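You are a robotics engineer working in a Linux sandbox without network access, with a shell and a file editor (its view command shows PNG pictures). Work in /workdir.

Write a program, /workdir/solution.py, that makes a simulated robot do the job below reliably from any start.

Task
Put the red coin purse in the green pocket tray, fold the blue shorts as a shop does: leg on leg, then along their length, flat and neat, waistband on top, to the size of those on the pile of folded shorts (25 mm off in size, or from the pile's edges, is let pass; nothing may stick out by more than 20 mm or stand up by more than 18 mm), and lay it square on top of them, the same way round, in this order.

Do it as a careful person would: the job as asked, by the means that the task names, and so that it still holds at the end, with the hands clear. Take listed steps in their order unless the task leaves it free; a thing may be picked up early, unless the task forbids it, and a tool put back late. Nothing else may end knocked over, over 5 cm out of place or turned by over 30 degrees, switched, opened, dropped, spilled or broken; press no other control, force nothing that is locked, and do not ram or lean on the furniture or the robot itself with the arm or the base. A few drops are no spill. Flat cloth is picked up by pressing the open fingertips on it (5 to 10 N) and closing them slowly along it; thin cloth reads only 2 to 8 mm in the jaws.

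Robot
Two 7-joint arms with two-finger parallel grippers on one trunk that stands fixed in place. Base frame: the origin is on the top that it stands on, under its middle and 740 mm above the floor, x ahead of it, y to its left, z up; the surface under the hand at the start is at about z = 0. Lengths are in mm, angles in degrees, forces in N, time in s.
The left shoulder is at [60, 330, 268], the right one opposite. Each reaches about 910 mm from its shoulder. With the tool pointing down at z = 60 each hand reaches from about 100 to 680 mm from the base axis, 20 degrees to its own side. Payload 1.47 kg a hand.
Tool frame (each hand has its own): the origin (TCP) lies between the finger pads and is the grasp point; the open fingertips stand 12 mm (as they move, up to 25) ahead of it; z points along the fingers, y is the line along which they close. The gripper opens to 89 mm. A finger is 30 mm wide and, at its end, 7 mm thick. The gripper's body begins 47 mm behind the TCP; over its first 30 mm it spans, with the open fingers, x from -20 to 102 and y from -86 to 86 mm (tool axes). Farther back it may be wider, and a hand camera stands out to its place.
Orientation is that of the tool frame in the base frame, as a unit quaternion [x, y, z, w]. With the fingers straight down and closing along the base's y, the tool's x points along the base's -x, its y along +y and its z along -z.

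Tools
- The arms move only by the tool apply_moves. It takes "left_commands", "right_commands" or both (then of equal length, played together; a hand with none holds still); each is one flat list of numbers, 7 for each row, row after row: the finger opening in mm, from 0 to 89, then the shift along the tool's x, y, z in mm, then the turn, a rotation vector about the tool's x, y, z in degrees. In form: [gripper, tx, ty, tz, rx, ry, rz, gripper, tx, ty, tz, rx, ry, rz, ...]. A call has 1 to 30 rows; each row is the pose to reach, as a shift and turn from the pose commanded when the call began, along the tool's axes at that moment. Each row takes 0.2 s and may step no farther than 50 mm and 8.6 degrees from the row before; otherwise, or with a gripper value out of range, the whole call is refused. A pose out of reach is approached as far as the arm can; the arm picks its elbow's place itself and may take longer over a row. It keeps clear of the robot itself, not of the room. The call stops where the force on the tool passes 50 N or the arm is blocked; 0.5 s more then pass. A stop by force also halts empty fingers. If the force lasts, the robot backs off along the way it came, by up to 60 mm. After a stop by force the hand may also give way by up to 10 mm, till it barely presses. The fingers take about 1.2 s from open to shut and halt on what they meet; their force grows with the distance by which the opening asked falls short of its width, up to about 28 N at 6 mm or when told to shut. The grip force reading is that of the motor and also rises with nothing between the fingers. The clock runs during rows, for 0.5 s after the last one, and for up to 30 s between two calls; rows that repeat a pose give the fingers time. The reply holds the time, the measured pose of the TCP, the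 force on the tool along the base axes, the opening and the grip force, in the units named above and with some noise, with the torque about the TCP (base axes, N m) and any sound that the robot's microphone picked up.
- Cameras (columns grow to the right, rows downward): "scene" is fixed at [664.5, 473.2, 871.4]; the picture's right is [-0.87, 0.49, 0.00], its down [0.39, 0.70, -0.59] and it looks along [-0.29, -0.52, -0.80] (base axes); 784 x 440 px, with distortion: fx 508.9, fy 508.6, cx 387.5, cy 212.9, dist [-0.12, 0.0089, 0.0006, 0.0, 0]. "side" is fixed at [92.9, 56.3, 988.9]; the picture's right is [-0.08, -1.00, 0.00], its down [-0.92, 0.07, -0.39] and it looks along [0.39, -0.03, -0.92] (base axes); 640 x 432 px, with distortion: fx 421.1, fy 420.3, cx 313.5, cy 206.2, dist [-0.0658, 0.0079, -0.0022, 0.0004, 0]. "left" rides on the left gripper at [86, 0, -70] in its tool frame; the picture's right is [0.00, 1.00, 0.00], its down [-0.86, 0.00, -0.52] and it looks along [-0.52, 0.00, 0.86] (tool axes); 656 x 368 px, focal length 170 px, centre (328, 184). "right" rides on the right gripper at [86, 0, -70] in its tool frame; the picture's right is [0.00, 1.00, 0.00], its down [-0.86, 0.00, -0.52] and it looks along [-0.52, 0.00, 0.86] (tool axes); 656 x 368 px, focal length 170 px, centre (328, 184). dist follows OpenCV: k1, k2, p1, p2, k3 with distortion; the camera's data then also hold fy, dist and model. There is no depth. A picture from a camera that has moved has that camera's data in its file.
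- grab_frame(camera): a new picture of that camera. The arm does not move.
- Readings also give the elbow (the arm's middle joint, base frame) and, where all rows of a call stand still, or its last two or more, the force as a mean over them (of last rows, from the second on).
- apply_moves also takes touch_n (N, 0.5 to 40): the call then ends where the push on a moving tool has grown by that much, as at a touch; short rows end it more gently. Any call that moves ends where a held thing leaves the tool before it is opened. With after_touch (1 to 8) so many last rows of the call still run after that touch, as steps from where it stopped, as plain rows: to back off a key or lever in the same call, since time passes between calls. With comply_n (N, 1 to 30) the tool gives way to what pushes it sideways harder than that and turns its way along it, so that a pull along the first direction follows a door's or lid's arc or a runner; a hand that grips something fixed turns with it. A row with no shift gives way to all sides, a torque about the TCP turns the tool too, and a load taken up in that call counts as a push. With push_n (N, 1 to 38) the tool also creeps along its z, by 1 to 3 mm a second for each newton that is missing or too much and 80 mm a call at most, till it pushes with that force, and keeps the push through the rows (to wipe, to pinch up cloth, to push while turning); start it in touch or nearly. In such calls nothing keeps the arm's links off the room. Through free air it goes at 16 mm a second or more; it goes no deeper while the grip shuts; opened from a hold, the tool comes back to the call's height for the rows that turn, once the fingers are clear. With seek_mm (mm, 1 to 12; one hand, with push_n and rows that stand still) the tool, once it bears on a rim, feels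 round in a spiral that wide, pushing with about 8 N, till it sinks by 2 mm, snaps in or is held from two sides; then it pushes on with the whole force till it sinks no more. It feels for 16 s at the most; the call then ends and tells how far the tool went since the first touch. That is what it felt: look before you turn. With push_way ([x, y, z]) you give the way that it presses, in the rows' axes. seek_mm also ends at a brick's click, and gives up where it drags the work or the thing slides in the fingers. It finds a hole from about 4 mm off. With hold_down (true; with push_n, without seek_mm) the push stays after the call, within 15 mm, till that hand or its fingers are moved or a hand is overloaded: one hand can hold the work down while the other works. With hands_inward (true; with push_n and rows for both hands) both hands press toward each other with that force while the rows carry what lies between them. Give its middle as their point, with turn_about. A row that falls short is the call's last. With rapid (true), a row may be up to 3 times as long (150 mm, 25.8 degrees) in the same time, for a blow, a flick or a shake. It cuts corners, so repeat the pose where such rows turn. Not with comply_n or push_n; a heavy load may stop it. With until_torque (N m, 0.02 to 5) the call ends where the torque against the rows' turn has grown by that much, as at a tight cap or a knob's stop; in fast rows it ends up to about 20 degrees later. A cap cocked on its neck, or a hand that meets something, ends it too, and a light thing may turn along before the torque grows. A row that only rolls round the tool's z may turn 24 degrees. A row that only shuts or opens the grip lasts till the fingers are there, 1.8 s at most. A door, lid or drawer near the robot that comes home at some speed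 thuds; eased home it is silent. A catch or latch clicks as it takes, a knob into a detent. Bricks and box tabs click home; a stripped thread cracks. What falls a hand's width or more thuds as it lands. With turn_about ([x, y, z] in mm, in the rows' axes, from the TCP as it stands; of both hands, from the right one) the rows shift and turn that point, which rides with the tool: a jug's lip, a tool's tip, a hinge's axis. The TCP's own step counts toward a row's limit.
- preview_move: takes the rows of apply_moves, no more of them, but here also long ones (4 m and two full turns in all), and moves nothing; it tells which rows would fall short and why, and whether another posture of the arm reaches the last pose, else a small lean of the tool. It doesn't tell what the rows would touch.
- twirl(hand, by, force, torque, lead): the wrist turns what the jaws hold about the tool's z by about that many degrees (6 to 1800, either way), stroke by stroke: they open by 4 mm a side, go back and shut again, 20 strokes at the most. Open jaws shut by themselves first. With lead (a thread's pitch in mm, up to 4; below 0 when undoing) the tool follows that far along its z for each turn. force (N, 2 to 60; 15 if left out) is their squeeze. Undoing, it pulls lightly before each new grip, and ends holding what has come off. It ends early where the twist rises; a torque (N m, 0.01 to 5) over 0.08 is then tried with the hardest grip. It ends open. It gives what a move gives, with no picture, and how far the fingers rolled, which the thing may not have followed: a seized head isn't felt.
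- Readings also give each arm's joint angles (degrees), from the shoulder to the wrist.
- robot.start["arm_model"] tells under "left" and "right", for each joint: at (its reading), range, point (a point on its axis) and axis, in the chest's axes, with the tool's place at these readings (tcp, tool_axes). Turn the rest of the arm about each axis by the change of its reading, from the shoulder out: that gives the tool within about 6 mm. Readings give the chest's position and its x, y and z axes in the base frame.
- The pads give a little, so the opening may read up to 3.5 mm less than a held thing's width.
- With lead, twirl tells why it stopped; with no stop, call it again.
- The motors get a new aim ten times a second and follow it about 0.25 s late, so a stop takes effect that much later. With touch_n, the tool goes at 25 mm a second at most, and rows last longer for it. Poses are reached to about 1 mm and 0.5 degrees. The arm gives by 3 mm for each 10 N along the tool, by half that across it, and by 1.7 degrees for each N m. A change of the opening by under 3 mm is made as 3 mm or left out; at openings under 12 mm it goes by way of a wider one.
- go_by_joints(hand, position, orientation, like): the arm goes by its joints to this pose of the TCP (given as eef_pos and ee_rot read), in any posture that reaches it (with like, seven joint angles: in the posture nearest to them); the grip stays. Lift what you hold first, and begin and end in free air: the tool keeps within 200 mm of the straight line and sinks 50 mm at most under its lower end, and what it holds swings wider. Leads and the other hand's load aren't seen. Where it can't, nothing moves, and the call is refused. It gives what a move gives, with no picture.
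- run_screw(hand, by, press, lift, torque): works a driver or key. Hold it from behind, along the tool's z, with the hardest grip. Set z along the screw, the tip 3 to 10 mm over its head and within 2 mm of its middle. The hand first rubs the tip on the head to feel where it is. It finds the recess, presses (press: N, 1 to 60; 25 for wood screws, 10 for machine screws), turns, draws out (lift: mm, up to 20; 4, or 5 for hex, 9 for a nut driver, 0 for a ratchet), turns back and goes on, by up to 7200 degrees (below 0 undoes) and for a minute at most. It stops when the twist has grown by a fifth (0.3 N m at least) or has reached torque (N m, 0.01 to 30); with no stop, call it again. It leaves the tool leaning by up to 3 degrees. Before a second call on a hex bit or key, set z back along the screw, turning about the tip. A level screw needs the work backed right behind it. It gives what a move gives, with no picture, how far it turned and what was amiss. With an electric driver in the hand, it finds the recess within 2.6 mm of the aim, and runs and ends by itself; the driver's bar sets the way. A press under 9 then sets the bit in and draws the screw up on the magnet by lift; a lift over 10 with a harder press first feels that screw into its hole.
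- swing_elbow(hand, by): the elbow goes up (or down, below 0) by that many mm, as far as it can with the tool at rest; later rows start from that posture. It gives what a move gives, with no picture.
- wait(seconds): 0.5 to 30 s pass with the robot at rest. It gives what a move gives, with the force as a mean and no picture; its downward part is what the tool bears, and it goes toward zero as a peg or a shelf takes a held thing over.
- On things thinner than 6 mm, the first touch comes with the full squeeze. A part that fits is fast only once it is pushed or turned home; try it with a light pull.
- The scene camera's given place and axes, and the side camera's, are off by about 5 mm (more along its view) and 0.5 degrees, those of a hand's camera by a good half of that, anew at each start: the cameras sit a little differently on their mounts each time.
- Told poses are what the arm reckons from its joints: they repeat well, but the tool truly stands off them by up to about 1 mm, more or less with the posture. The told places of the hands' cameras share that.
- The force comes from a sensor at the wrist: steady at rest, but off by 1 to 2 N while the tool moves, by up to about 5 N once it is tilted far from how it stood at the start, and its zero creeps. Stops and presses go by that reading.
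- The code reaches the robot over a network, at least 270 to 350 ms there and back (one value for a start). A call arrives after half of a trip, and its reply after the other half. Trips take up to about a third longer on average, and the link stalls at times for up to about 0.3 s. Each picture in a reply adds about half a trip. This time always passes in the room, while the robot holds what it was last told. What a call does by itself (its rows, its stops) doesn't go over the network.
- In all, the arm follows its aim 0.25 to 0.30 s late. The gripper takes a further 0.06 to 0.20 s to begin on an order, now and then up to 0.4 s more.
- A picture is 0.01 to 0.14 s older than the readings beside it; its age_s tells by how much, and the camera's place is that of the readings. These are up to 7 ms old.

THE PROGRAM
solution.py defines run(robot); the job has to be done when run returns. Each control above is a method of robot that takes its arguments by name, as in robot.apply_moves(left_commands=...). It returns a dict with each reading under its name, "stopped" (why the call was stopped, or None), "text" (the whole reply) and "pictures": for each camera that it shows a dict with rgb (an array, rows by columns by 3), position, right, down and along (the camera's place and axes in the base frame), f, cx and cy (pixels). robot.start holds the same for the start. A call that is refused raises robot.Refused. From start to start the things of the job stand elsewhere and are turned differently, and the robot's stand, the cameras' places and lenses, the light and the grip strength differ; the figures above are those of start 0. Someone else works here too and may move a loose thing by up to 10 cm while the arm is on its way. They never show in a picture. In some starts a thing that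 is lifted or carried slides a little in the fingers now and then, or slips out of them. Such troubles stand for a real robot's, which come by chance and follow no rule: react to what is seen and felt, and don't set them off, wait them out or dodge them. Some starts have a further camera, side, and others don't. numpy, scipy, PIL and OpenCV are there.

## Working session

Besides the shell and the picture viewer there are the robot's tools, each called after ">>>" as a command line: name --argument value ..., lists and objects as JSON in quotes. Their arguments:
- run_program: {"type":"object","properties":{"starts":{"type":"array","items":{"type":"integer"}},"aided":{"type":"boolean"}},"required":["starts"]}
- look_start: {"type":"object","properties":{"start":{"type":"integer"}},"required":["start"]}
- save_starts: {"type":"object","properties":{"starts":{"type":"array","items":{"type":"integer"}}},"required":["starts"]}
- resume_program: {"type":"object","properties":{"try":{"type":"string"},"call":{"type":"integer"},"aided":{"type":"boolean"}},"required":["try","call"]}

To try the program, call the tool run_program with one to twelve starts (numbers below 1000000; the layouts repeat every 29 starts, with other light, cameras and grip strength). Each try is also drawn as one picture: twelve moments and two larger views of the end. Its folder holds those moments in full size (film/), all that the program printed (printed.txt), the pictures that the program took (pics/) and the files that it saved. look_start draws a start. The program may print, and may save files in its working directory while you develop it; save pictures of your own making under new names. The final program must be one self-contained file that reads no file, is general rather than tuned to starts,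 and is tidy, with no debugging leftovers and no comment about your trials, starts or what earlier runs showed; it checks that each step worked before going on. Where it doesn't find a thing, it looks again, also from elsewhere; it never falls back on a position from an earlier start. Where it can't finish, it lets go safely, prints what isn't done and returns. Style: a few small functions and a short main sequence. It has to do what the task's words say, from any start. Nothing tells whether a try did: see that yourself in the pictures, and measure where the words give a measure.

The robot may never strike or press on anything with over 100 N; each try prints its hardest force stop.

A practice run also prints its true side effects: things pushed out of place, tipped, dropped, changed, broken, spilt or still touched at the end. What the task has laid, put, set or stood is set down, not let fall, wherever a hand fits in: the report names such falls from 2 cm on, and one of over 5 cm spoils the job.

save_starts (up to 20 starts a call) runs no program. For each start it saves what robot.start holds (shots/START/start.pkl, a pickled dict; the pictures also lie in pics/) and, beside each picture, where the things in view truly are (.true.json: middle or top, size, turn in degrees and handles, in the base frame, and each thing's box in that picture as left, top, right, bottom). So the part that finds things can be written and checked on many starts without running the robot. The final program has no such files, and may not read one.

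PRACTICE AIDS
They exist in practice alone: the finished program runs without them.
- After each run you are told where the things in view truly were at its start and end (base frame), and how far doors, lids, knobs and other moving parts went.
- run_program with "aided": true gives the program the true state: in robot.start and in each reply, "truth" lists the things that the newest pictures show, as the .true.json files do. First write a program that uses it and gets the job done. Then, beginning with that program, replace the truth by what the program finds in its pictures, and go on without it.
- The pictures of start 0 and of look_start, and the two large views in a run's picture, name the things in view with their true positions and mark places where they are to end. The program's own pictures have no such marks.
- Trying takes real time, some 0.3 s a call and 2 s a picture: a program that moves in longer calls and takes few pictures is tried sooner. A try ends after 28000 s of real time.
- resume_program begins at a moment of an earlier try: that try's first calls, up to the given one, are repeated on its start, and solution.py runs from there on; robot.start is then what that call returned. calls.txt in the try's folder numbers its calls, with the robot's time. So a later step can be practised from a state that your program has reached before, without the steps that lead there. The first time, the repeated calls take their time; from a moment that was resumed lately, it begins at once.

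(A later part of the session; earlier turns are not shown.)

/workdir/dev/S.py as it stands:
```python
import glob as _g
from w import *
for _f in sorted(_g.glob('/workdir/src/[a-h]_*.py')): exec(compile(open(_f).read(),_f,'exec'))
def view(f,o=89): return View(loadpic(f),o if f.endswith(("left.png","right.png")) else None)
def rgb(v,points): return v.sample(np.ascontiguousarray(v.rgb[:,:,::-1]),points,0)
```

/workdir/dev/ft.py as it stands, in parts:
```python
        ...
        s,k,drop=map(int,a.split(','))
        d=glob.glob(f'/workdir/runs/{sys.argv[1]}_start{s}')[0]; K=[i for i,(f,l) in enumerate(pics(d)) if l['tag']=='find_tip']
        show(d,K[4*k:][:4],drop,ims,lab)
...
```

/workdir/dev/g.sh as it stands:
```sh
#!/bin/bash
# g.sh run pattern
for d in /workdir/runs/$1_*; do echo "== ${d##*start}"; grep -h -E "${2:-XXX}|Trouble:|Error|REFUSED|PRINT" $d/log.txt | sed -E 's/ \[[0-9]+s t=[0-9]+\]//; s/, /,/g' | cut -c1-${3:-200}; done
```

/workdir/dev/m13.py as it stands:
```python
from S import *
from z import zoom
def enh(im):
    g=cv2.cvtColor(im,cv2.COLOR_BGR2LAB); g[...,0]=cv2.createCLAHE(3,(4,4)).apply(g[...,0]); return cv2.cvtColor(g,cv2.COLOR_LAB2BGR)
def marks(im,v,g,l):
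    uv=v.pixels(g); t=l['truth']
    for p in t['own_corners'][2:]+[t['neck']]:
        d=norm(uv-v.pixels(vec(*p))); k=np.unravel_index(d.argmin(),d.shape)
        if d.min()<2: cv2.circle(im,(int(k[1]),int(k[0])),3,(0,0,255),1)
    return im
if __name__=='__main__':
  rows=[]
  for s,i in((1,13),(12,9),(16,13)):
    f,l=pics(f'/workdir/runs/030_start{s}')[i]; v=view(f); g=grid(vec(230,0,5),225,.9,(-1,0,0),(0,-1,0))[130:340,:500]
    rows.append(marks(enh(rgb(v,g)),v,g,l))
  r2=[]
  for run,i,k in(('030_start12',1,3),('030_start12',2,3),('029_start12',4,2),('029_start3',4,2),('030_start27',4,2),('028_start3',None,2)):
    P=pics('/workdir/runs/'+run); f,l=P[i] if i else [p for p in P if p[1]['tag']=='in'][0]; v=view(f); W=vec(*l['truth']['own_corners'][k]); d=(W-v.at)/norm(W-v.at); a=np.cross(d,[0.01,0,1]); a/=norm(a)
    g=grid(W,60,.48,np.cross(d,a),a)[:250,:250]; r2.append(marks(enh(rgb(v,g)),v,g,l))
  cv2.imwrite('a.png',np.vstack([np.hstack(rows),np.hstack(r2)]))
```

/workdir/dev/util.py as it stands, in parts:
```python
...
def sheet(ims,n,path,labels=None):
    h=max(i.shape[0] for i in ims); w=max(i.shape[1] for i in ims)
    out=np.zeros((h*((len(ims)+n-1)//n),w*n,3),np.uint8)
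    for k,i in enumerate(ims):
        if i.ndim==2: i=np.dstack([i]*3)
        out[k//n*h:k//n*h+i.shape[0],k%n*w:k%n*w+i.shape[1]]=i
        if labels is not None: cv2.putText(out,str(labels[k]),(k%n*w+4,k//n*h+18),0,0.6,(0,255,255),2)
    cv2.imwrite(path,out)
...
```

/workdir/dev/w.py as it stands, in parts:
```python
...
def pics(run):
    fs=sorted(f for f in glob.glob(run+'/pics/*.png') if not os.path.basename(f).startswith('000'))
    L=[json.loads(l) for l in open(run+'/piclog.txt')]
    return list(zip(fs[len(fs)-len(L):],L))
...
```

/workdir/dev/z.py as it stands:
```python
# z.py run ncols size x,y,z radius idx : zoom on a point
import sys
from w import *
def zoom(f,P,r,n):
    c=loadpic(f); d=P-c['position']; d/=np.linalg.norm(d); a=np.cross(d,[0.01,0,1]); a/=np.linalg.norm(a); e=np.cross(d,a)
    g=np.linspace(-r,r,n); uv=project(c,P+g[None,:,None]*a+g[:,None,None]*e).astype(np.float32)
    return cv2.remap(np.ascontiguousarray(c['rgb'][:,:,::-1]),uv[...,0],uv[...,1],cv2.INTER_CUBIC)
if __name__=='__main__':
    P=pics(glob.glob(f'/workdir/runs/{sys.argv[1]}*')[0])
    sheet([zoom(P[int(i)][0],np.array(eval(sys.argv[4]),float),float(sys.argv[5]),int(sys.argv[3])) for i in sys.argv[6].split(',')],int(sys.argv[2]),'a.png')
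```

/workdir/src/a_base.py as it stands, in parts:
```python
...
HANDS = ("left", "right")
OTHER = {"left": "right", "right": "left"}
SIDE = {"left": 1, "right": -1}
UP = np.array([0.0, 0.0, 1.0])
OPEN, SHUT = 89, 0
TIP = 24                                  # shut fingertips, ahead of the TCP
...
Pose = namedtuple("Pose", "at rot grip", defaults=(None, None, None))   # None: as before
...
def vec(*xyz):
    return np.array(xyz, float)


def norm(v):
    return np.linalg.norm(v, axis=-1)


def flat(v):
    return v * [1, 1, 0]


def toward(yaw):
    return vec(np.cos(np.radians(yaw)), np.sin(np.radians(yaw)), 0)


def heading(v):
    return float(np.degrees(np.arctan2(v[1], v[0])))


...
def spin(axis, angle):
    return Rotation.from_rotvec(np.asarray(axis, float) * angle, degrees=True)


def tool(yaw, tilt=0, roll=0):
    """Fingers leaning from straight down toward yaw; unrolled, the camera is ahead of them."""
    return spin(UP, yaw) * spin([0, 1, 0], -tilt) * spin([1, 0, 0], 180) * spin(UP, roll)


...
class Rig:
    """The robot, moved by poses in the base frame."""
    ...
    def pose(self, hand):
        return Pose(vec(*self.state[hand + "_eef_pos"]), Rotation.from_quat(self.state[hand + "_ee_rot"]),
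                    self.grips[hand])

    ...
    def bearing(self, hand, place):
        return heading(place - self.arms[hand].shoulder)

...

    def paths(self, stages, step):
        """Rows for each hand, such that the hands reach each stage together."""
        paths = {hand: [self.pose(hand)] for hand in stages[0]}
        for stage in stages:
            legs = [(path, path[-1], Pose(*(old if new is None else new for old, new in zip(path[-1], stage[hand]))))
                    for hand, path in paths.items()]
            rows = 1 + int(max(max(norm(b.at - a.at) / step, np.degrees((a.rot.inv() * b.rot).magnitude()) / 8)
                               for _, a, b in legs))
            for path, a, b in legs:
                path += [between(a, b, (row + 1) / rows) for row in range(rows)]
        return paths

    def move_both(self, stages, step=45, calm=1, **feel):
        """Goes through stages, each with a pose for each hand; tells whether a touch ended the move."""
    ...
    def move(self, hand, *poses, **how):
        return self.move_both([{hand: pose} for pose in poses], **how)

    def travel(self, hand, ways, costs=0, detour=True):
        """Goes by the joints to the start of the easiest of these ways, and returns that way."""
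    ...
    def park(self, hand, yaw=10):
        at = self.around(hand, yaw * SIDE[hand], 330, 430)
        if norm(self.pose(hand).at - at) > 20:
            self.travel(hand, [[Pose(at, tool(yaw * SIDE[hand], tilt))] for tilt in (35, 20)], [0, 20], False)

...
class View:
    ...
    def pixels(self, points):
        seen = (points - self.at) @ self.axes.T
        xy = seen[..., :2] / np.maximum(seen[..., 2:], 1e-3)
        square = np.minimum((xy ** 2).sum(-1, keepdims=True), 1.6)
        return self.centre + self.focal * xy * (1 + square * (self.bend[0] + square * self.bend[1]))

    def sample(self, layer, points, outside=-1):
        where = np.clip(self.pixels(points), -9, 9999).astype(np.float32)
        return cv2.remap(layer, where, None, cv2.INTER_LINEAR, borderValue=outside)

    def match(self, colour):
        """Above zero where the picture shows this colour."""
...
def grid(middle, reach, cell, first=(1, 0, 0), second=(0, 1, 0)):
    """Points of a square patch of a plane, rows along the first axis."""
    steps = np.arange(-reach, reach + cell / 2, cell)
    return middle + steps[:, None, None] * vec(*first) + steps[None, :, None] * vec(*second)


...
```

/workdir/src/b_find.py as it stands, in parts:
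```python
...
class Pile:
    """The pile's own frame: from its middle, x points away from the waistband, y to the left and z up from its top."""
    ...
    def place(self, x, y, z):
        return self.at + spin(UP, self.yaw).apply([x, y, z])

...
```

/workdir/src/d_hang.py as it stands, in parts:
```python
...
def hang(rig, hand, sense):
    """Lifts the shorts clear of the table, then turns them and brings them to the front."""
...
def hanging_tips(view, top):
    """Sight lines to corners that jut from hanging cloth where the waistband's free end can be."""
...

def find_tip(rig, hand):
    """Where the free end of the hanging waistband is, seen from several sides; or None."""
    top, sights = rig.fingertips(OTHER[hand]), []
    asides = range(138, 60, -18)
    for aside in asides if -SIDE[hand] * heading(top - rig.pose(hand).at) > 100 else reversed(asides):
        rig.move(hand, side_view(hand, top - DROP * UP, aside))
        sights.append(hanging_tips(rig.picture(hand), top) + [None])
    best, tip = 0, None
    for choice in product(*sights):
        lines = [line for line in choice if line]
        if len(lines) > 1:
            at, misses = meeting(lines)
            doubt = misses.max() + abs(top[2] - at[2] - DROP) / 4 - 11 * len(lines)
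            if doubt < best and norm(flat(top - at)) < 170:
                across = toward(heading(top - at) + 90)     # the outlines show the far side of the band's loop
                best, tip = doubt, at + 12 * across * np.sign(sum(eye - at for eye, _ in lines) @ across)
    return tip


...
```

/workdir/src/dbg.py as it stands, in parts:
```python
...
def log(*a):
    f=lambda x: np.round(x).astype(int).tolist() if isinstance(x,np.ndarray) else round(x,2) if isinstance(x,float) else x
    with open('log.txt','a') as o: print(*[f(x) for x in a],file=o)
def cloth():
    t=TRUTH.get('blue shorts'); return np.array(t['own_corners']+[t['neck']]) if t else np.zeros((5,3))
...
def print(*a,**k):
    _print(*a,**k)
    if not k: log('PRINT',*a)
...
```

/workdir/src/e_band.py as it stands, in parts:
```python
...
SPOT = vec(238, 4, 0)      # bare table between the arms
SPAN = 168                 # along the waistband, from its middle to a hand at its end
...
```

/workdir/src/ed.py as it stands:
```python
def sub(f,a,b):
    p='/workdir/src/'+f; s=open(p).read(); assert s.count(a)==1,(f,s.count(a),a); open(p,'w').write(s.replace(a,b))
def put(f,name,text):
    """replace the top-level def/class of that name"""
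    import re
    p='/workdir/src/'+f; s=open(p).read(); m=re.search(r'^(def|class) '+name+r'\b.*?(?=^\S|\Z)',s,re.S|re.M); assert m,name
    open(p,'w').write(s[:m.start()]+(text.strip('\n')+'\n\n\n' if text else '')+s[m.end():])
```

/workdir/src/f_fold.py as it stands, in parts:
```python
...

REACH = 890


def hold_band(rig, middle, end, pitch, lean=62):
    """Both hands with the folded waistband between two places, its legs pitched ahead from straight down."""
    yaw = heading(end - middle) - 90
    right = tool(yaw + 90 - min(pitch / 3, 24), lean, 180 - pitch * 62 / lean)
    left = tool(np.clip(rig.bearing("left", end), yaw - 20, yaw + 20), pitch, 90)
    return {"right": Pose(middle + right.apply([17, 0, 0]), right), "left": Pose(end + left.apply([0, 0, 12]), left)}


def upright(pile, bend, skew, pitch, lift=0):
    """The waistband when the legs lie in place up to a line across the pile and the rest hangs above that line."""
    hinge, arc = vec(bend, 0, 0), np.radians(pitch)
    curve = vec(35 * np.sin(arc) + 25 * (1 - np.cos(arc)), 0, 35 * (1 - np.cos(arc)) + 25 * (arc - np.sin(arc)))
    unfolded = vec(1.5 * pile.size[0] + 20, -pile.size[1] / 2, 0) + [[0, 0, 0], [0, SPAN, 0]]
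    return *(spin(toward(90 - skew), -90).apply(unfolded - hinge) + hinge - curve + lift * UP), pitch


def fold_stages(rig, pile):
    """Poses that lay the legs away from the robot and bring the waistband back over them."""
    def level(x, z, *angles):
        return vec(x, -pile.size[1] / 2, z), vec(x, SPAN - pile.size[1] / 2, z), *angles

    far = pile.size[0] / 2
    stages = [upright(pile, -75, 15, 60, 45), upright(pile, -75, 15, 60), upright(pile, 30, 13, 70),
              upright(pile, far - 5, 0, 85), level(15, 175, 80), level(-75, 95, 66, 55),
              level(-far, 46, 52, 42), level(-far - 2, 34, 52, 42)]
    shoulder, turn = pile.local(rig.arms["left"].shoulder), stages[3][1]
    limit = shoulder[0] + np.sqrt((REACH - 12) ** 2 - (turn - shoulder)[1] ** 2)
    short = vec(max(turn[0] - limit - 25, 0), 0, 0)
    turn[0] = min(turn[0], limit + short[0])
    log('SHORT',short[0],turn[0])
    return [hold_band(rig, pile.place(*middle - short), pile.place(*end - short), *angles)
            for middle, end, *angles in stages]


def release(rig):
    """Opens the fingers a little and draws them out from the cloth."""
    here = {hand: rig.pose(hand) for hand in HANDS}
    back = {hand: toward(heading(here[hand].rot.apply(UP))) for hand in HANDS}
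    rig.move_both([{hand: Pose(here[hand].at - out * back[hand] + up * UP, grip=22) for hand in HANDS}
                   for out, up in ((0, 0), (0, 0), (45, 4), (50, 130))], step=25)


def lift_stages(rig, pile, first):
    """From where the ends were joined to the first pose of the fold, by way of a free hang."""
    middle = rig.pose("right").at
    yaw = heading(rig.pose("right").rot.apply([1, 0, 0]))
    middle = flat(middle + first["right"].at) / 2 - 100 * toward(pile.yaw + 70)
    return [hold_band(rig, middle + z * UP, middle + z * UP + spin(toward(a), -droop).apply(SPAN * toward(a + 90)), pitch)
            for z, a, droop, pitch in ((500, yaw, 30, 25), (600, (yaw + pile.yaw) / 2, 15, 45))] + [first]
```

```bash
cd /workdir/dev; ./g.sh 065 "^(PILE|FAIL|SHORT|QQ (2|5|9))" 150
```

```text
== 0
PILE [623,222,38] [-4,3,-8] 0.1 [272,303,0]
SHORT 0.0 73.23
QQ 2 [-34,122,-52,39,-55] [21,82,8,28,107] 0 0
QQ 5 [-102,121,-171,38,47] [48,85,36,21,17] 0 0
QQ 9 [-105,151,-162,31,45] [53,123,52,-3,6] 0 0
== 1
PILE [516,-87,38] [-2,4,-8] 0.69 [274,303,0]
SHORT 0.0 74.44
QQ 2 [-56,110,-25,27,-88] [45,113,28,46,130] 0 0
QQ 5 [-110,113,11,-57,-150] [-21,173,23,-16,60] 0 0
QQ 9 [-115,151,26,-65,-147] [-105,170,51,-82,65] 0 0
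<run_path>.Trouble: a hand could not reach its place
== 12
PILE [663,-202,38] [2,2,-8] -0.07 [275,305,0]
SHORT 0.0 73.6
QQ 2 [-32,67,34,35,-115] [34,112,24,30,110] 0 0
QQ 5 [39,37,25,-20,-150] [-69,130,84,19,-16] 0 0
QQ 9 [44,111,36,-37,-147] [-58,151,134,18,-44] 0 0
== 17
PILE [517,-139,38] [1,2,-8] 1.31 [275,303,0]
SHORT 0.0 74.61
QQ 2 [-49,108,-20,24,-84] [36,120,33,45,117] 0 0
QQ 5 [-99,101,-167,36,14] [-35,168,35,-6,33] 0 0
QQ 9 [-108,138,-148,40,10] [32,169,172,13,-54] 0 0
<run_path>.Trouble: a hand could not reach its place
== 2
PILE [594,-147,38] [2,6,-8] -0.15 [277,304,0]
SHORT 0.0 75.72
QQ 2 [-52,94,16,25,-106] [36,116,30,36,112] 0 0
QQ 5 [-87,83,165,32,-176] [-59,150,38,-6,21] 0 0
FAIL 7 [57,-49,68] [47,-38,53] a hand could not reach its place
FAIL 8 [107,-91,119] [75,-63,81] a hand could not reach its place
FAIL 9 [109,-92,131] [62,-52,74] a hand could not reach its place
QQ 9 [-84,105,166,40,-175] [-79,171,32,-40,30] 25 11
<run_path>.Trouble: a hand could not reach its place
== 27
PILE [500,-514,38] [2,2,-8] 0.57 [273,303,0]
SHORT 145.11 48.7
FAIL 2 [-40,100,3] [-24,32,3] a hand could not reach its place
QQ 2 [-34,19,60,70,-124] [37,118,26,53,134] 19 14
FAIL 3 [-41,98,48] [-16,20,32] a hand could not reach its place
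FAIL 4 [-3,93,76] [9,37,47] a hand could not reach its place
QQ 5 [66,39,24,-19,-176] [-51,181,-86,63,132] 0 1
FAIL 6 [2,-21,54] [5,-55,86] a hand could not reach its place
FAIL 7 [-2,-91,109] [4,-145,166] a hand could not reach its place
FAIL 8 [-2,-131,138] [2,-203,212] a hand could not reach its place
FAIL 9 [-2,-114,128] [3,-203,222] a hand could not reach its place
QQ 9 [54,79,9,-21,-150] [-50,181,-87,66,135] 20 20
<run_path>.Trouble: a hand could not reach its place
== 3
PILE [653,-362,38] [-2,4,-8] 0.13 [274,305,0]
SHORT 82.46 49.54
QQ 2 [-46,60,43,39,-113] [23,123,32,37,101] 0 0
QQ 5 [48,29,34,-18,-169] [-66,139,47,22,0] 0 0
QQ 9 [42,104,39,-34,-151] [-84,175,52,-42,0] 0 0
== 9
PILE [546,-323,38] [5,2,-8] 1.07 [273,304,0]
SHORT 0.0 66.26
QQ 2 [-95,68,-72,47,-59] [17,128,35,43,97] 0 0
FAIL 4 [-17,56,63] [-15,48,54] a hand could not reach its place
FAIL 5 [4,159,159] [-21,163,163] a hand could not reach its place
QQ 5 [-90,76,-98,44,-46] [7,149,41,24,71] 22 25
FAIL 6 [37,115,224] [18,103,209] a hand could not reach its place
QQ 9 [-105,106,-138,43,-18] [-55,169,132,2,-72] 0 0
```

```bash
cd /workdir/runs; grep -E -B2 "^FAIL 4" 065_start9/log.txt | cut -c1-520;  grep -E -B2 "^FAIL 7" 065_start2/log.txt | cut -c1-520; grep -A1 "release" 065_start1/log.txt | head -2 | cut -c1-520;  grep -E "run[* ] ?L" 065_start9/log.txt | sed -E 's/.*(L\([^)]*\)).*F\([^)]*\) (q\([^)]*\)) R.*/\1\2/' | cut -c1-100; cat ../dev/kin.py | head -5; grep -rh -A3 "preview" /workdir/dev/lib0.py | head
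```

```text
#12 [21s t=32] run L(615 -208 453) o=0.0 F(0 -0 0) q(175 -58 -89 75 -97 45 -47) R(467 -305 481) o=0.0 F(-1 0 0) q(-15 -52 14 145 39 28 83) 
      ! ['left hand out of reach, approached as far as the arm can: row 2 (row 2: joint 1 at its end (1 is at the shoulder); short by 16.0 mm and 1.0 degrees)']
FAIL 4 [-17, 56, 63] [-15, 48, 54] a hand could not reach its place
#15 [30s t=40] run L(612 -143 196) o=0.0 F(0 0 0) q(104 87 -84 105 166 40 -175) R(492 -269 182) o=0.0 F(0 -0 0) q(84 -54 -77 168 29 -36 26) 
      ! ["left hand out of reach, approached as far as the arm can: row 1 (row 1: the arm would meet the robot's body; short by 19.0 mm and 2.0 degrees)"]
FAIL 7 [57, -49, 68] [47, -38, 53] a hand could not reach its place
#18 [32s t=45] release L(404 50 69) o=22.1 F(-0 0 0) q(158 -56 -114 160 24 -70 -144) R(284 -120 72) o=22.1 F(0 0 0) q(170 -56 -104 175 52 -89 70) 
      ! ["right hand out of reach, approached as far as the arm can: row 4 (row 4: the arm would meet the robot's body; short by 12.0 mm and 0.0 degrees)"]
#5 [8s t=14] run* L(537 148 270) o=88.7 F(1 -1 0) q(82 -31 -62 147 -158 33 136) 
#6 [10s t=17] run L(478 -73 161) o=88.7 F(1 -1 0) q(94 20 -41 131 -131 43 164) 
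L(478 -73 161)q(94 20 -41 131 -131 43 164)
L(433 -74 405)q(130 -17 -70 101 -28 63 -63)
L(478 -79 549)q(128 -21 -66 90 -34 56 -70)
L(602 -175 539)q(175 -43 -95 68 -72 47 -59)
L(604 -174 493)q(171 -44 -96 76 -75 42 -54)
L(615 -208 453)q(175 -58 -89 75 -97 45 -47)
L(614 -211 450)q(175 -58 -90 76 -98 44 -46)
L(612 -217 434)q(175 -59 -91 77 -101 41 -43)
L(513 -266 128)q(175 -88 -100 96 -153 38 -14)
L(471 -219 76)q(170 -82 -104 106 -136 43 -20)
L(469 -219 64)q(171 -83 -105 106 -138 43 -18)
import numpy as np
from scipy.spatial.transform import Rotation as Rot
def rodr(a,t):
    K=np.array([[0,-a[2],a[1]],[a[2],0,-a[0]],[-a[1],a[0],0]]); return np.eye(3)+np.sin(t)*K+(1-np.cos(t))*K@K
class Arm:
```

```bash
cd /workdir/src; python3 - <<'E'
from ed import *
put('f_fold.py','hold_band','''
def hold_band(rig, middle, end, pitch, lean=62):
    """Both hands with the folded waistband between two places, its legs pitched ahead from straight down."""
    yaw = heading(end - middle) - 90
    frame = spin(UP, yaw) * spin([1, 0, 0], np.degrees(np.arcsin((end - middle)[2] / norm(end - middle))))
    splay = np.clip(rig.bearing("left", end) + SPLAY - yaw, 5, 45)     # keeps the left wrist from locking straight
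    left = frame * spin([0, 1, 0], -pitch) * tool(90, splay, 180)
    right = frame * tool(80, lean, 180 - min(90, pitch * 72 / lean))
    return {"right": Pose(middle + right.apply([17, 0, 0]), right), "left": Pose(end + left.apply([0, 0, 12]), left)}
''')
sub('f_fold.py','''[upright(pile, -75, 15, 60, 45), upright(pile, -75, 15, 60), upright(pile, 30, 13, 70),
              upright(pile, far - 5, 0, 85), level(15, 175, 80), level(-75, 95, 66, 55),''','''[upright(pile, -75, 15, P0, 45), upright(pile, -75, 15, P0), upright(pile, 30, 13, P0/2+45),
              upright(pile, far - 5, 0, 90), level(15, 175, 80), level(-75, 95, 66, 52),''')
sub('f_fold.py','REACH = 890','REACH = 890\nSPLAY,P0=12,60')
put('f_fold.py','release','''
def release(rig):
    """Opens the fingers a little and swings them out from the cloth."""
    def drawn(pose, out, up):
        yaw = heading(pose.rot.apply(UP))
        return Pose(pose.at - out * toward(yaw) + up * UP, spin(toward(yaw + 90), out / 3) * pose.rot, 22)

    rig.move_both([{hand: drawn(rig.pose(hand), out, up) for hand in HANDS}
                   for out, up in ((0, 0), (0, 0), (45, 4), (50, 130))], step=25)
''')
put('f_fold.py','lift_stages','''
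def lift_stages(rig, pile, first):
    """From where the ends were joined to the first pose of the fold, by way of a free hang."""
    yaw = heading(rig.pose("right").rot.apply([1, 0, 0]))
    middle = flat(rig.pose("right").at)
    return [hold_band(rig, middle + z * UP, middle + z * UP + spin(toward(a), -droop).apply(SPAN * toward(a + 90)), pitch)
            for z, a, droop, pitch in ((500, yaw, 45, P0), (600, (yaw + pile.yaw) / 2, 20, P0))] + [first]
''')
sub('a_base.py','''    def paths(self''','''    def raise_elbows(self):
        for hand in HANDS:
            try:
                self.state = self.robot.swing_elbow(hand=hand, by=200)
            except self.robot.Refused:
                continue

    def paths(self''')
E
cat > x6.py <<'E'
PILES={0:(619,225,1),1:(517,-83,-46),2:(599,-144,-40),8:(635,-178,-45),9:(551,-325,-46),12:(666,-202,-42),17:(519,-139,-42),3:(655,-358,-47),27:(502,-516,-91)}
def run(robot):
  global SPLAY,P0
  rig=Rig(robot)
  for (SPLAY,P0),(n,(x,y,a)) in product(((14,60),(10,105)),PILES.items()):
    pile=Pile.__new__(Pile); pile.at,pile.yaw,pile.size=vec(x,y,38),a,vec(274,304,0)
    yaw=np.clip(heading(pile.place(-250,0,0)),-18,0); top=SPOT+280*toward(yaw)+330*UP
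    rig.park('left'); rig.travel('right',[[Pose(top,tool(yaw))]])
    f=lambda a,b,s=0:Pose(top+spin(UP,yaw).apply([a,s,-b]),tool(yaw,76))
    rig.travel('left',[[f(-40,60,230),f(-130,120),f(-25,170)]])
    rig.move('left',f(-130,110,100),f(-130,120),f(-25,120),f(-28,168)); rig.move_both([dict.fromkeys(HANDS,Pose(grip=SHUT))])
    st=fold_stages(rig,pile); out=[]
    for i,s in enumerate((lift_stages(rig,pile,st[0]),st[1:4],st[4:],None)):
        try:
            if s: rig.move_both(s)
            else: release(rig)
        except Trouble as e: out.append('FAIL '+' '.join(l[:5]+l[l.find('(')+1:][:45] for l in rig.state['text'].split('\n') if 'out of reach' in l))
        out.append('/'.join(' '.join('%.0f'%rig.state[h+'_joint angles'][k] for k in(2,4,5,6)) for h in HANDS)+' |')
        if i<2: rig.raise_elbows()
    log('QQ',P0,n,*out)
    rig.move_both([{h:Pose(flat(rig.pose(h).at)+300*UP) for h in HANDS}]) if 0 else None
E
./mk x6.py
```

```text
(no output)
```

>>> run_program --starts '[16]' --aided true

```text
start 16: the program ran to its end; ended at 671 s after 234 calls; force stops 0; side effects: none; picture: runs/066_start16/film.png
truly, at the start (base frame, mm): red coin purse middle [479.0, 297.0, 10.0], turned -145.0 degrees; din dish top [238.0, 429.0, 4.0], turned -135.0 degrees; blue shorts middle [772.0, 303.0, 34.0], its own corners (two of the hem, then the upper outer ends) [[809.0, 332.0, 1.0], [702.0, 406.0, 1.0], [638.0, 324.0, 5.0], [737.0, 212.0, 2.0]], the middle of its top edge [701.0, 334.0, 1.0], 18% lying open; folded beige shorts middle [422.0, 592.0, 30.0], turned 139.0 degrees; folded grey shorts middle [425.0, 613.0, 14.0], turned 136.0 degrees; linen board middle [420.0, 596.0, 3.0], turned 137.0 degrees; green pocket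 tray middle [238.0, 429.0, 11.0], turned -135.0 degrees
truly, at the end (base frame, mm): red coin purse middle [479.0, 297.0, 10.0], turned -145.0 degrees; din dish top [238.0, 429.0, 4.0], turned -135.0 degrees; blue shorts middle [772.0, 303.0, 34.0], its own corners (two of the hem, then the upper outer ends) [[809.0, 332.0, 1.0], [702.0, 406.0, 1.0], [638.0, 324.0, 5.0], [737.0, 212.0, 2.0]], the middle of its top edge [701.0, 334.0, 1.0], 18% lying open
```

```bash
cd /workdir/dev; ./g.sh 066 "^(QQ)" 330; grep -A1 -m2 raise_elb ../runs/066*/log.txt | cut -c1-200
```

```text
== 16
QQ 60 0 58 -150 -54 77/5 12 64 89 | 64 -157 55 55/23 53 47 -2 | 24 -141 33 65/31 70 16 -21 | 1 -42 19 -35/9 28 39 24 |
QQ 60 1 96 -141 -57 69/20 -12 58 134 | 128 -154 35 92/-52 -17 -4 63 | 145 -147 28 67/61 176 11 -62 | 138 -76 29 -22/-4 163 -38 -58 |
QQ 60 2 -50 -17 31 -73/7 -2 53 112 | -64 20 -33 -47/-71 18 8 19 | -18 28 -39 -95/-27 140 15 -65 | -85 38 11 -104/-53 126 -53 -53 |
QQ 60 8 -45 4 33 -87/6 -4 52 114 | -70 19 -23 -40/-73 25 6 15 | -34 19 -31 -82/-14 138 16 -61 | -63 9 8 -84/9 27 35 49 |
QQ 60 9 FAIL left row 13: the arm is stretched; short by 23.0 m -68 -128 -70 93/1 16 65 83 | FAIL left row 1: the arm is stretched; short by 32.0 mm -75 -120 -71 92/1 15 62 84 | -28 -142 2 73/-2 96 29 -46 | -56 -139 -43 80/-49 134 -60 -82 |
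QQ 60 12 -48 17 39 -92/2 2 52 104 | -75 34 -11 -46/-65 82 50 -22 | -101 -51 -55 46/-48 120 22 -50 | -107 -82 -74 54/-11 16 32 47 |
QQ 60 17 100 -137 -62 77/15 -1 57 118 | 140 -152 33 86/-59 -2 9 37 | 152 -149 22 74/33 151 16 -53 | 81 -120 -34 49/-31 137 -50 -44 |
QQ 60 3 FAIL left row 13: the arm is stretched; short by 31.0 m -55 -138 -69 96/1 16 64 84 | FAIL left row 1: the arm is stretched; short by 37.0 mm -57 -137 -69 96/1 14 60 86 | -38 -151 -3 87/-80 38 -20 -2 | -47 -150 -42 86/-4 20 46 33 |
QQ 60 27 FAIL left row 12: the arm is stretched; short by 10.0 m -68 -123 -68 92/7 2 66 102 | FAIL left row 1: the arm is stretched; short by 36.0 mm -73 -118 -68 90/9 -2 64 109 | FAIL rightrow 11: joint 4 at its end (1 is at the shoul -22 -140 13 65/-48 -90 66 142 | 2 -62 12 -30/-15 -47 84 137 |
QQ 105 0 -17 -133 33 54/12 11 52 68 | -12 -154 47 74/26 51 46 -1 | -8 -142 31 69/33 70 15 -22 | -14 -56 24 -24/10 28 39 24 |
QQ 105 1 -1 -136 17 68/24 -11 54 117 | 5 -161 43 74/-56 -32 -4 73 | 4 -151 30 61/64 175 11 -62 | -13 -56 14 -40/-5 162 -37 -57 |
QQ 105 2 0 -141 22 73/12 0 47 94 | 3 -158 33 70/-70 25 9 14 | -1 -150 20 62/-4 137 17 -60 | -84 -117 -38 45/12 32 40 44 |
QQ 105 8 0 -137 18 69/9 -5 46 97 | 4 -154 26 64/-72 27 7 14 | -6 -143 17 54/-32 139 16 -62 | -75 -118 -40 49/10 29 35 48 |
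QQ 105 9 -53 -146 16 93/2 10 54 75 | -31 -116 11 55/-74 21 35 4 | -4 -132 11 48/-0 95 30 -46 | FAIL rightrow 3: the arm would meet the robot's body; s -16 -109 1 30/0 90 29 -40 |
QQ 105 12 0 -137 18 68/7 3 45 85 | 3 -142 16 51/-59 82 49 -23 | -9 -138 10 52/-41 120 22 -51 | -71 -120 -46 58/-9 17 32 45 |
QQ 105 17 2 -141 22 74/17 1 52 100 | 6 -160 40 72/-64 -16 10 47 | 5 -153 25 66/30 152 16 -55 | -19 -49 11 -41/-31 137 -50 -45 |
QQ 105 3 -51 -143 8 95/5 8 49 79 | -4 -130 20 46/-80 32 36 -4 | -13 -140 6 58/-48 112 14 -57 | -62 -127 -46 67/-1 23 47 31 |
QQ 105 27 70 -67 4 -62/21 -25 67 137 | -58 48 -14 -78/-62 -62 34 91 | FAIL rightrow 1: joint 2,4 at its end (1 is at the sho -111 -34 -20 49/-72 -82 54 100 | -4 -57 7 -30/-24 -35 71 101 |
#7 [14s t=24] raise_elbows L(545 369 538) o=0.0 F(1 -0 -1) q(-80 -18 58 80 -160 -52 84) 
      ! ['left hand out of reach, approached as far as the arm can: row 1']
#8 [15s t=25] raise_elbows R(510 197 586) o=0.0 F(0 -0 -0) q(43 24 5 46 12 64 89) 
      ! ['right hand out of reach, approached as far as the arm can: row 1']
```

```bash
cd /workdir/dev; cat > p5.py <<'E'
import sys
from m13 import *
ims=[];N=250
for spec in sys.argv[2:]:
    s,k=map(int,spec.split(':'))
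    P=pics(f'/workdir/runs/{sys.argv[1]}_start{s}'); Q=[p for p in P if p[1]['tag']=='find_tip']; Q=Q[5*k:5*k+5] if k>=0 else Q[-5:]
    for f,l in Q+[p for p in P if p[1]['tag']=='shut'][-1:]:
        v=view(f); W=vec(*l['truth']['own_corners'][2]); e=(W-v.at)/norm(W-v.at); a=np.cross(e,[0.01,0,1]); a/=norm(a); g=grid(W,125,250/N,np.cross(e,a),a)[:N,:N]
        im=marks(enh(rgb(v,g)),v,g,l); h=OTHER[l['cam']]; top=vec(*l[h+'_eef_pos'])+Rotation.from_quat(l[h+'_ee_rot']).apply(TIP*UP); uv=v.pixels(g)
        for o,w in hanging_tips(v,top):
            d=norm(uv-v.pixels(o+w)); i=np.unravel_index(d.argmin(),d.shape); cv2.circle(im,(int(i[1]),int(i[0])),5,(0,255,0),1)
        ims.append(cv2.putText(im,f'{s} {heading(e):.0f}',(2,14),0,.45,(0,255,255),1))
sheet(ims,6,'a.png')
E
python3 p5.py 064 9:-1 19:-1 20:0 17:-1
```

```text
(no output)
```

View /workdir/dev/a.png

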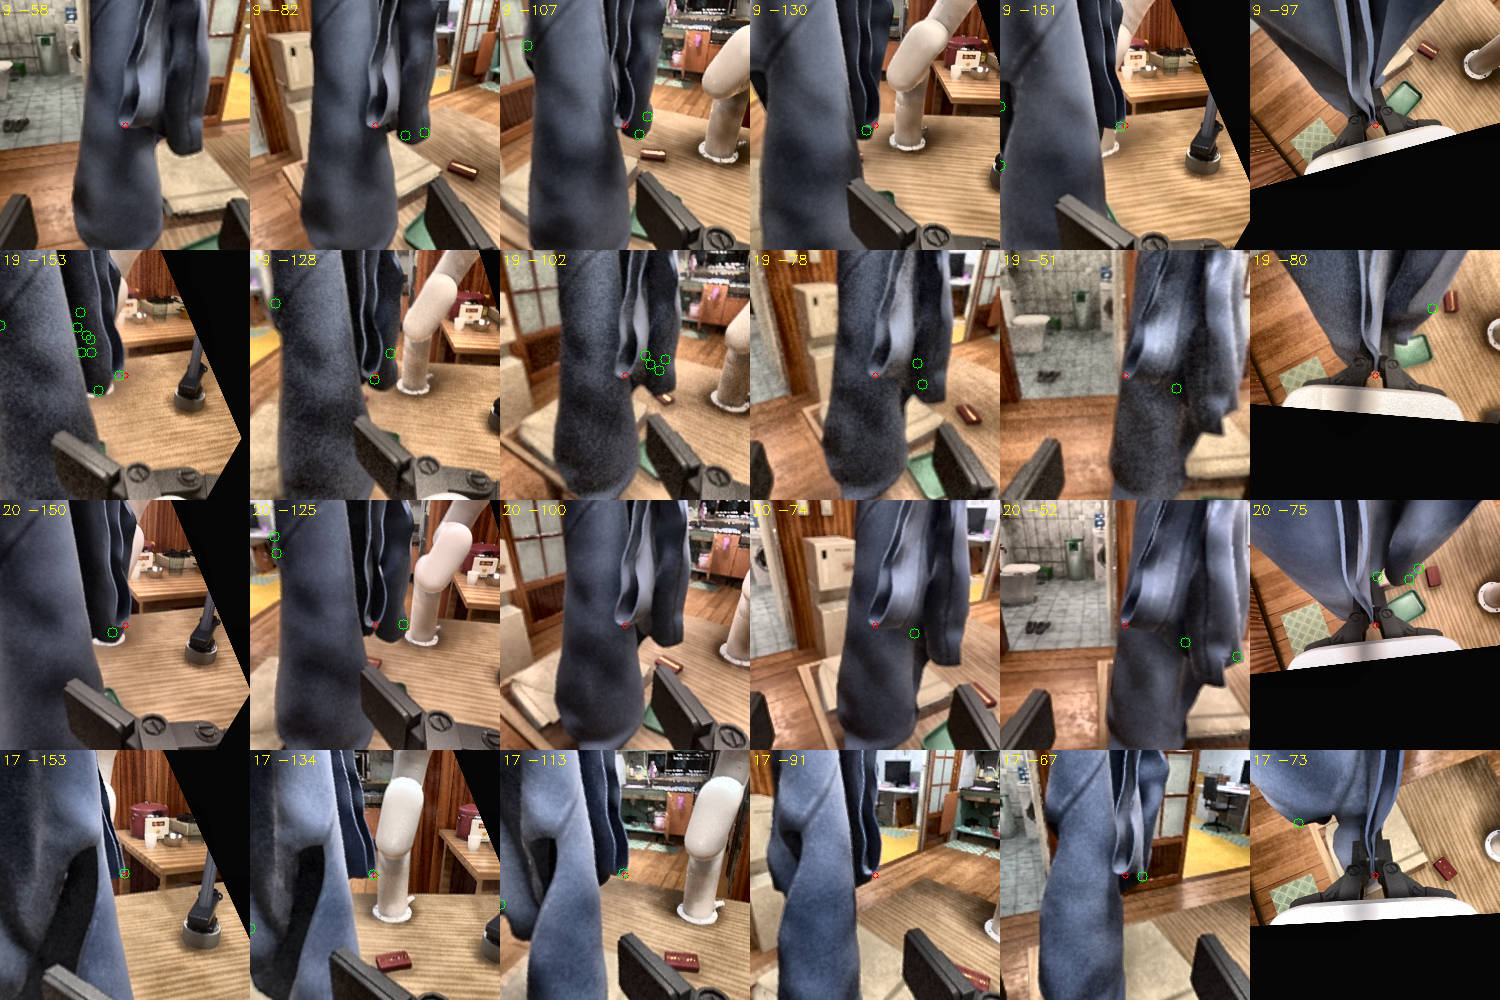

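```bash
cd /workdir/dev; cat > p6.py <<'E'
import sys,pickle
from m13 import *
def sets(pattern):
  for d in sorted(glob.glob(f'/workdir/runs/{pattern}')):
    if not os.path.exists(d+'/piclog.txt'): continue
    Q=[p for p in pics(d) if p[1]['tag']=='find_tip']
    if len(Q)%5: continue
    for k in range(0,len(Q),5):
        l=Q[k+2][1]
        if not l['truth']: continue
        h=OTHER[l['cam']]; top=vec(*l[h+'_eef_pos'])+Rotation.from_quat(l[h+'_ee_rot']).apply(TIP*UP)
        W=min(np.array(l['truth']['own_corners'][2:]),key=lambda p:p[2])
        if top[2]>600: yield d[14:]+f':{k//5}',[view(f) for f,_ in Q[k:k+5]],top,W,l['cam']
def band_end(views,top,BAND=372,w=3,cap=.3,sm=5,lo=.75):
    tips=grid(top,180,2); tips[...,2]-=np.sqrt(BAND**2-norm(tips-top)**2)
    tot=[]
    for v in views:
        light=v.light; bl=cv2.GaussianBlur(v.match('blue'),(0,0),.7)
        ridge=np.clip(light-np.maximum(np.roll(light,w,1),np.roll(light,-w,1))-.05,0,cap)*(bl>0.03)*v.sight
        m=np.mean([v.sample(ridge.astype(np.float32),top+s*(tips-top),0) for s in np.linspace(lo,.98,12)],0)
        tot.append(cv2.GaussianBlur(m,(0,0),sm))
    S=np.sqrt(np.array(tot)+.002).mean(0)
    i=np.unravel_index(S.argmax(),S.shape); return tips[i],S.max(),S
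if __name__=='__main__':
  ims=[]
  for n,vs,top,W,cam in sets(sys.argv[1]):
    t,sc,S=band_end(vs,top); y=heading(top-W)
    print(n,'yaw %.0f r %.0f len %.0f'%(y*-SIDE[cam],norm(flat(top-W)),norm(top-W)),spin(UP,-y).apply(W-t).round().astype(int),'%.3f'%sc)
E
python3 p6.py '0[56][0-9]_*' | sed 's/_start/ /'
```

```text
050 0:0 yaw -157 r 89 len 342 [-197   13   26] 0.081
050 0:1 yaw 95 r 110 len 347 [-60 115  21] 0.095
050 12:0 yaw 45 r 113 len 348 [-7 27 26] 0.098
050 3:0 yaw 56 r 116 len 349 [ 4 24 22] 0.112
059 0:0 yaw 49 r 125 len 377 [-3 11 -4] 0.141
059 12:0 yaw 66 r 123 len 378 [-8 16 -4] 0.152
059 16:0 yaw 18 r 109 len 378 [-241 -146  -46] 0.102
059 16:1 yaw 42 r 109 len 371 [-266 -101  -33] 0.111
059 17:0 yaw 139 r 86 len 376 [-173   34   -6] 0.103
059 17:1 yaw 84 r 75 len 372 [-16   4   3] 0.161
063 12:0 yaw 54 r 123 len 375 [-5 13 -1] 0.136
063 12:1 yaw 33 r 116 len 314 [-36 -98  58] 0.093
063 12:2 yaw 71 r 114 len 306 [ -53 -104   67] 0.080
063 12:3 yaw 85 r 111 len 294 [-306  153    5] 0.068
063 12:4 yaw 12 r 110 len 320 [ -77 -191   17] 0.095
063 12:5 yaw 29 r 115 len 317 [ 6 -9 56] 0.090
063 12:6 yaw 40 r 115 len 315 [-46 -92  60] 0.094
063 16:0 yaw 17 r 109 len 377 [-230 -127  -34] 0.103
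063 16:1 yaw 45 r 108 len 371 [-279  -84  -35] 0.096
063 17:0 yaw 136 r 86 len 375 [-166   38   -4] 0.117
063 17:1 yaw 77 r 72 len 370 [-14   1   4] 0.166
063 17:2 yaw 36 r 147 len 334 [-119 -206    9] 0.079
063 17:3 yaw 3 r 147 len 342 [  25 -174  -28] 0.076
063 17:4 yaw -11 r 148 len 344 [-2 14 32] 0.073
063 17:5 yaw -10 r 149 len 344 [-5 15 32] 0.070
063 17:6 yaw -11 r 150 len 344 [-4 15 32] 0.071
064 12:0 yaw 55 r 122 len 375 [-6 18 -1] 0.144
064 16:0 yaw 13 r 103 len 377 [-215 -158  -45] 0.101
064 16:1 yaw 57 r 111 len 370 [-212  -11    5] 0.113
064 17:0 yaw 129 r 86 len 375 [-278   76  -56] 0.102
064 17:1 yaw 92 r 75 len 371 [-13   0   3] 0.147
064 17:2 yaw 66 r 71 len 370 [-11   2   4] 0.182
064 19:0 yaw 103 r 88 len 376 [-17   4   0] 0.145
064 2:0 yaw 138 r 88 len 376 [-289   46  -55] 0.108
064 2:1 yaw 97 r 83 len 370 [-3  2  2] 0.151
064 2:2 yaw 97 r 89 len 370 [-14  14   5] 0.151
064 2:3 yaw 92 r 85 len 371 [-1 -1  2] 0.149
064 2:4 yaw -51 r 73 len 370 [-47 -48   5] 0.070
064 2:5 yaw 153 r 92 len 376 [-190  -71  -13] 0.104
064 2:6 yaw 114 r 97 len 370 [-322   61  -67] 0.125
064 20:0 yaw 106 r 86 len 376 [-8  2 -2] 0.141
064 20:1 yaw 92 r 78 len 374 [-10   4   0] 0.166
064 20:2 yaw 67 r 70 len 373 [-9  2  1] 0.179
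064 9:0 yaw 103 r 83 len 377 [-8  9 -3] 0.148
064 9:1 yaw 88 r 73 len 377 [-16   8  -2] 0.168
```

```bash
cd /workdir/dev; cat > p7.py <<'E'
from p6 import *
def band_end(views,top,side,BAND=374,w=3,cap=.25,sm=4,lo=.72,kb=.03,kc=.012):
    tips=grid(top,150,2); r=norm(tips-top); tips[...,2]-=np.sqrt(BAND**2-r**2)
    line=[top+s*(tips-top) for s in np.linspace(lo,.97,12)]
    S=0
    for v in views:
        cloth=(cv2.GaussianBlur(v.match('blue'),(0,0),1.2)>0).astype(np.float32)
        ridge=np.clip(v.light-np.maximum(np.roll(v.light,w,1),np.roll(v.light,-w,1))-.05,0,cap)*cloth*v.sight
        bare=(1-cloth)*v.sight*(v.light>3.4)
        S=S+np.sqrt(.002+cv2.GaussianBlur(np.mean([v.sample(ridge,p,0) for p in line],0),(0,0),sm))
        S-=.15*cv2.GaussianBlur(np.mean([v.sample(bare,p,0) for p in line],0),(0,0),2)
        S+=kb*cv2.GaussianBlur(v.sample(bare,top+1.05*(tips-top),0),(0,0),3)
        S+=kb*cv2.GaussianBlur(v.sample(bare,line[-3]+22*flat(tips-top)/(r[...,None]+1),0),(0,0),3)
    az=np.degrees(np.arctan2(side*(tips-top)[...,1],(top-tips)[...,0]))
    S=S/len(views)*((r>50)&(r<145)&(az>20)&(az<125))
    i=np.unravel_index(S.argmax(),S.shape); return tips[i],S.max(),S
if __name__=='__main__':
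  o=[]
  for pat in('059_*','064_*'):
   for n,vs,top,W,cam in sets(pat):
    y=heading(top-W); s=n.replace('_start',' ')+' yaw %.0f'%(y*-SIDE[cam])
    for kw in(dict(kb=0),dict(kb=.02),dict(kb=.04)):
        t,sc,S=band_end(vs,top,SIDE[cam],**kw); s+=' | %s %.0f'%(' '.join('%.0f'%x for x in spin(UP,-y).apply(W-t)[:2]),sc*1000)
    print(s)
E
python3 p7.py; python3 p5.py 064 16:-1 12:-1
```

```text
059 0:0 yaw 49 | -7 20 140 | -7 20 170 | -7 22 200
059 12:0 yaw 66 | -8 16 150 | -9 19 182 | -9 19 214
059 16:0 yaw 18 | -49 60 89 | -38 74 106 | -35 77 131
059 16:1 yaw 42 | -61 -18 90 | -10 9 110 | -9 7 141
059 17:0 yaw 139 | -32 14 94 | -4 21 107 | -1 21 123
059 17:1 yaw 84 | -14 2 164 | -14 4 184 | -14 6 206
064 12:0 yaw 55 | -9 22 145 | -9 22 181 | -9 25 217
064 16:0 yaw 13 | -49 57 79 | -37 72 101 | -34 76 127
064 16:1 yaw 57 | -16 8 93 | -11 8 116 | -10 6 141
064 17:0 yaw 129 | -7 7 103 | -2 8 115 | -1 10 127
064 17:1 yaw 92 | -13 -0 151 | -13 2 168 | -13 2 186
064 17:2 yaw 66 | -10 -1 185 | -11 2 214 | -10 4 245
064 19:0 yaw 103 | -17 4 148 | -13 3 160 | -7 2 176
064 2:0 yaw 138 | -33 13 88 | -96 69 103 | -97 70 123
064 2:1 yaw 97 | -3 2 153 | -1 4 165 | 1 5 178
064 2:2 yaw 97 | -14 14 158 | -12 14 175 | -12 14 193
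064 2:3 yaw 92 | -1 -1 154 | -1 -1 172 | 1 -1 191
064 2:4 yaw -51 | -166 -17 71 | -79 -85 78 | -79 -88 101
064 2:5 yaw 153 | -131 42 72 | -132 45 83 | -133 46 95
064 2:6 yaw 114 | -31 13 120 | -28 12 124 | -101 66 139
064 20:0 yaw 106 | -8 2 144 | -5 1 158 | -1 2 174
064 20:1 yaw 92 | -10 2 170 | -10 4 187 | -8 4 204
064 20:2 yaw 67 | -10 -0 185 | -9 2 212 | -9 2 239
064 9:0 yaw 103 | -8 9 150 | -8 9 163 | -74 66 179
064 9:1 yaw 88 | -18 8 171 | -16 8 190 | -16 10 209
```

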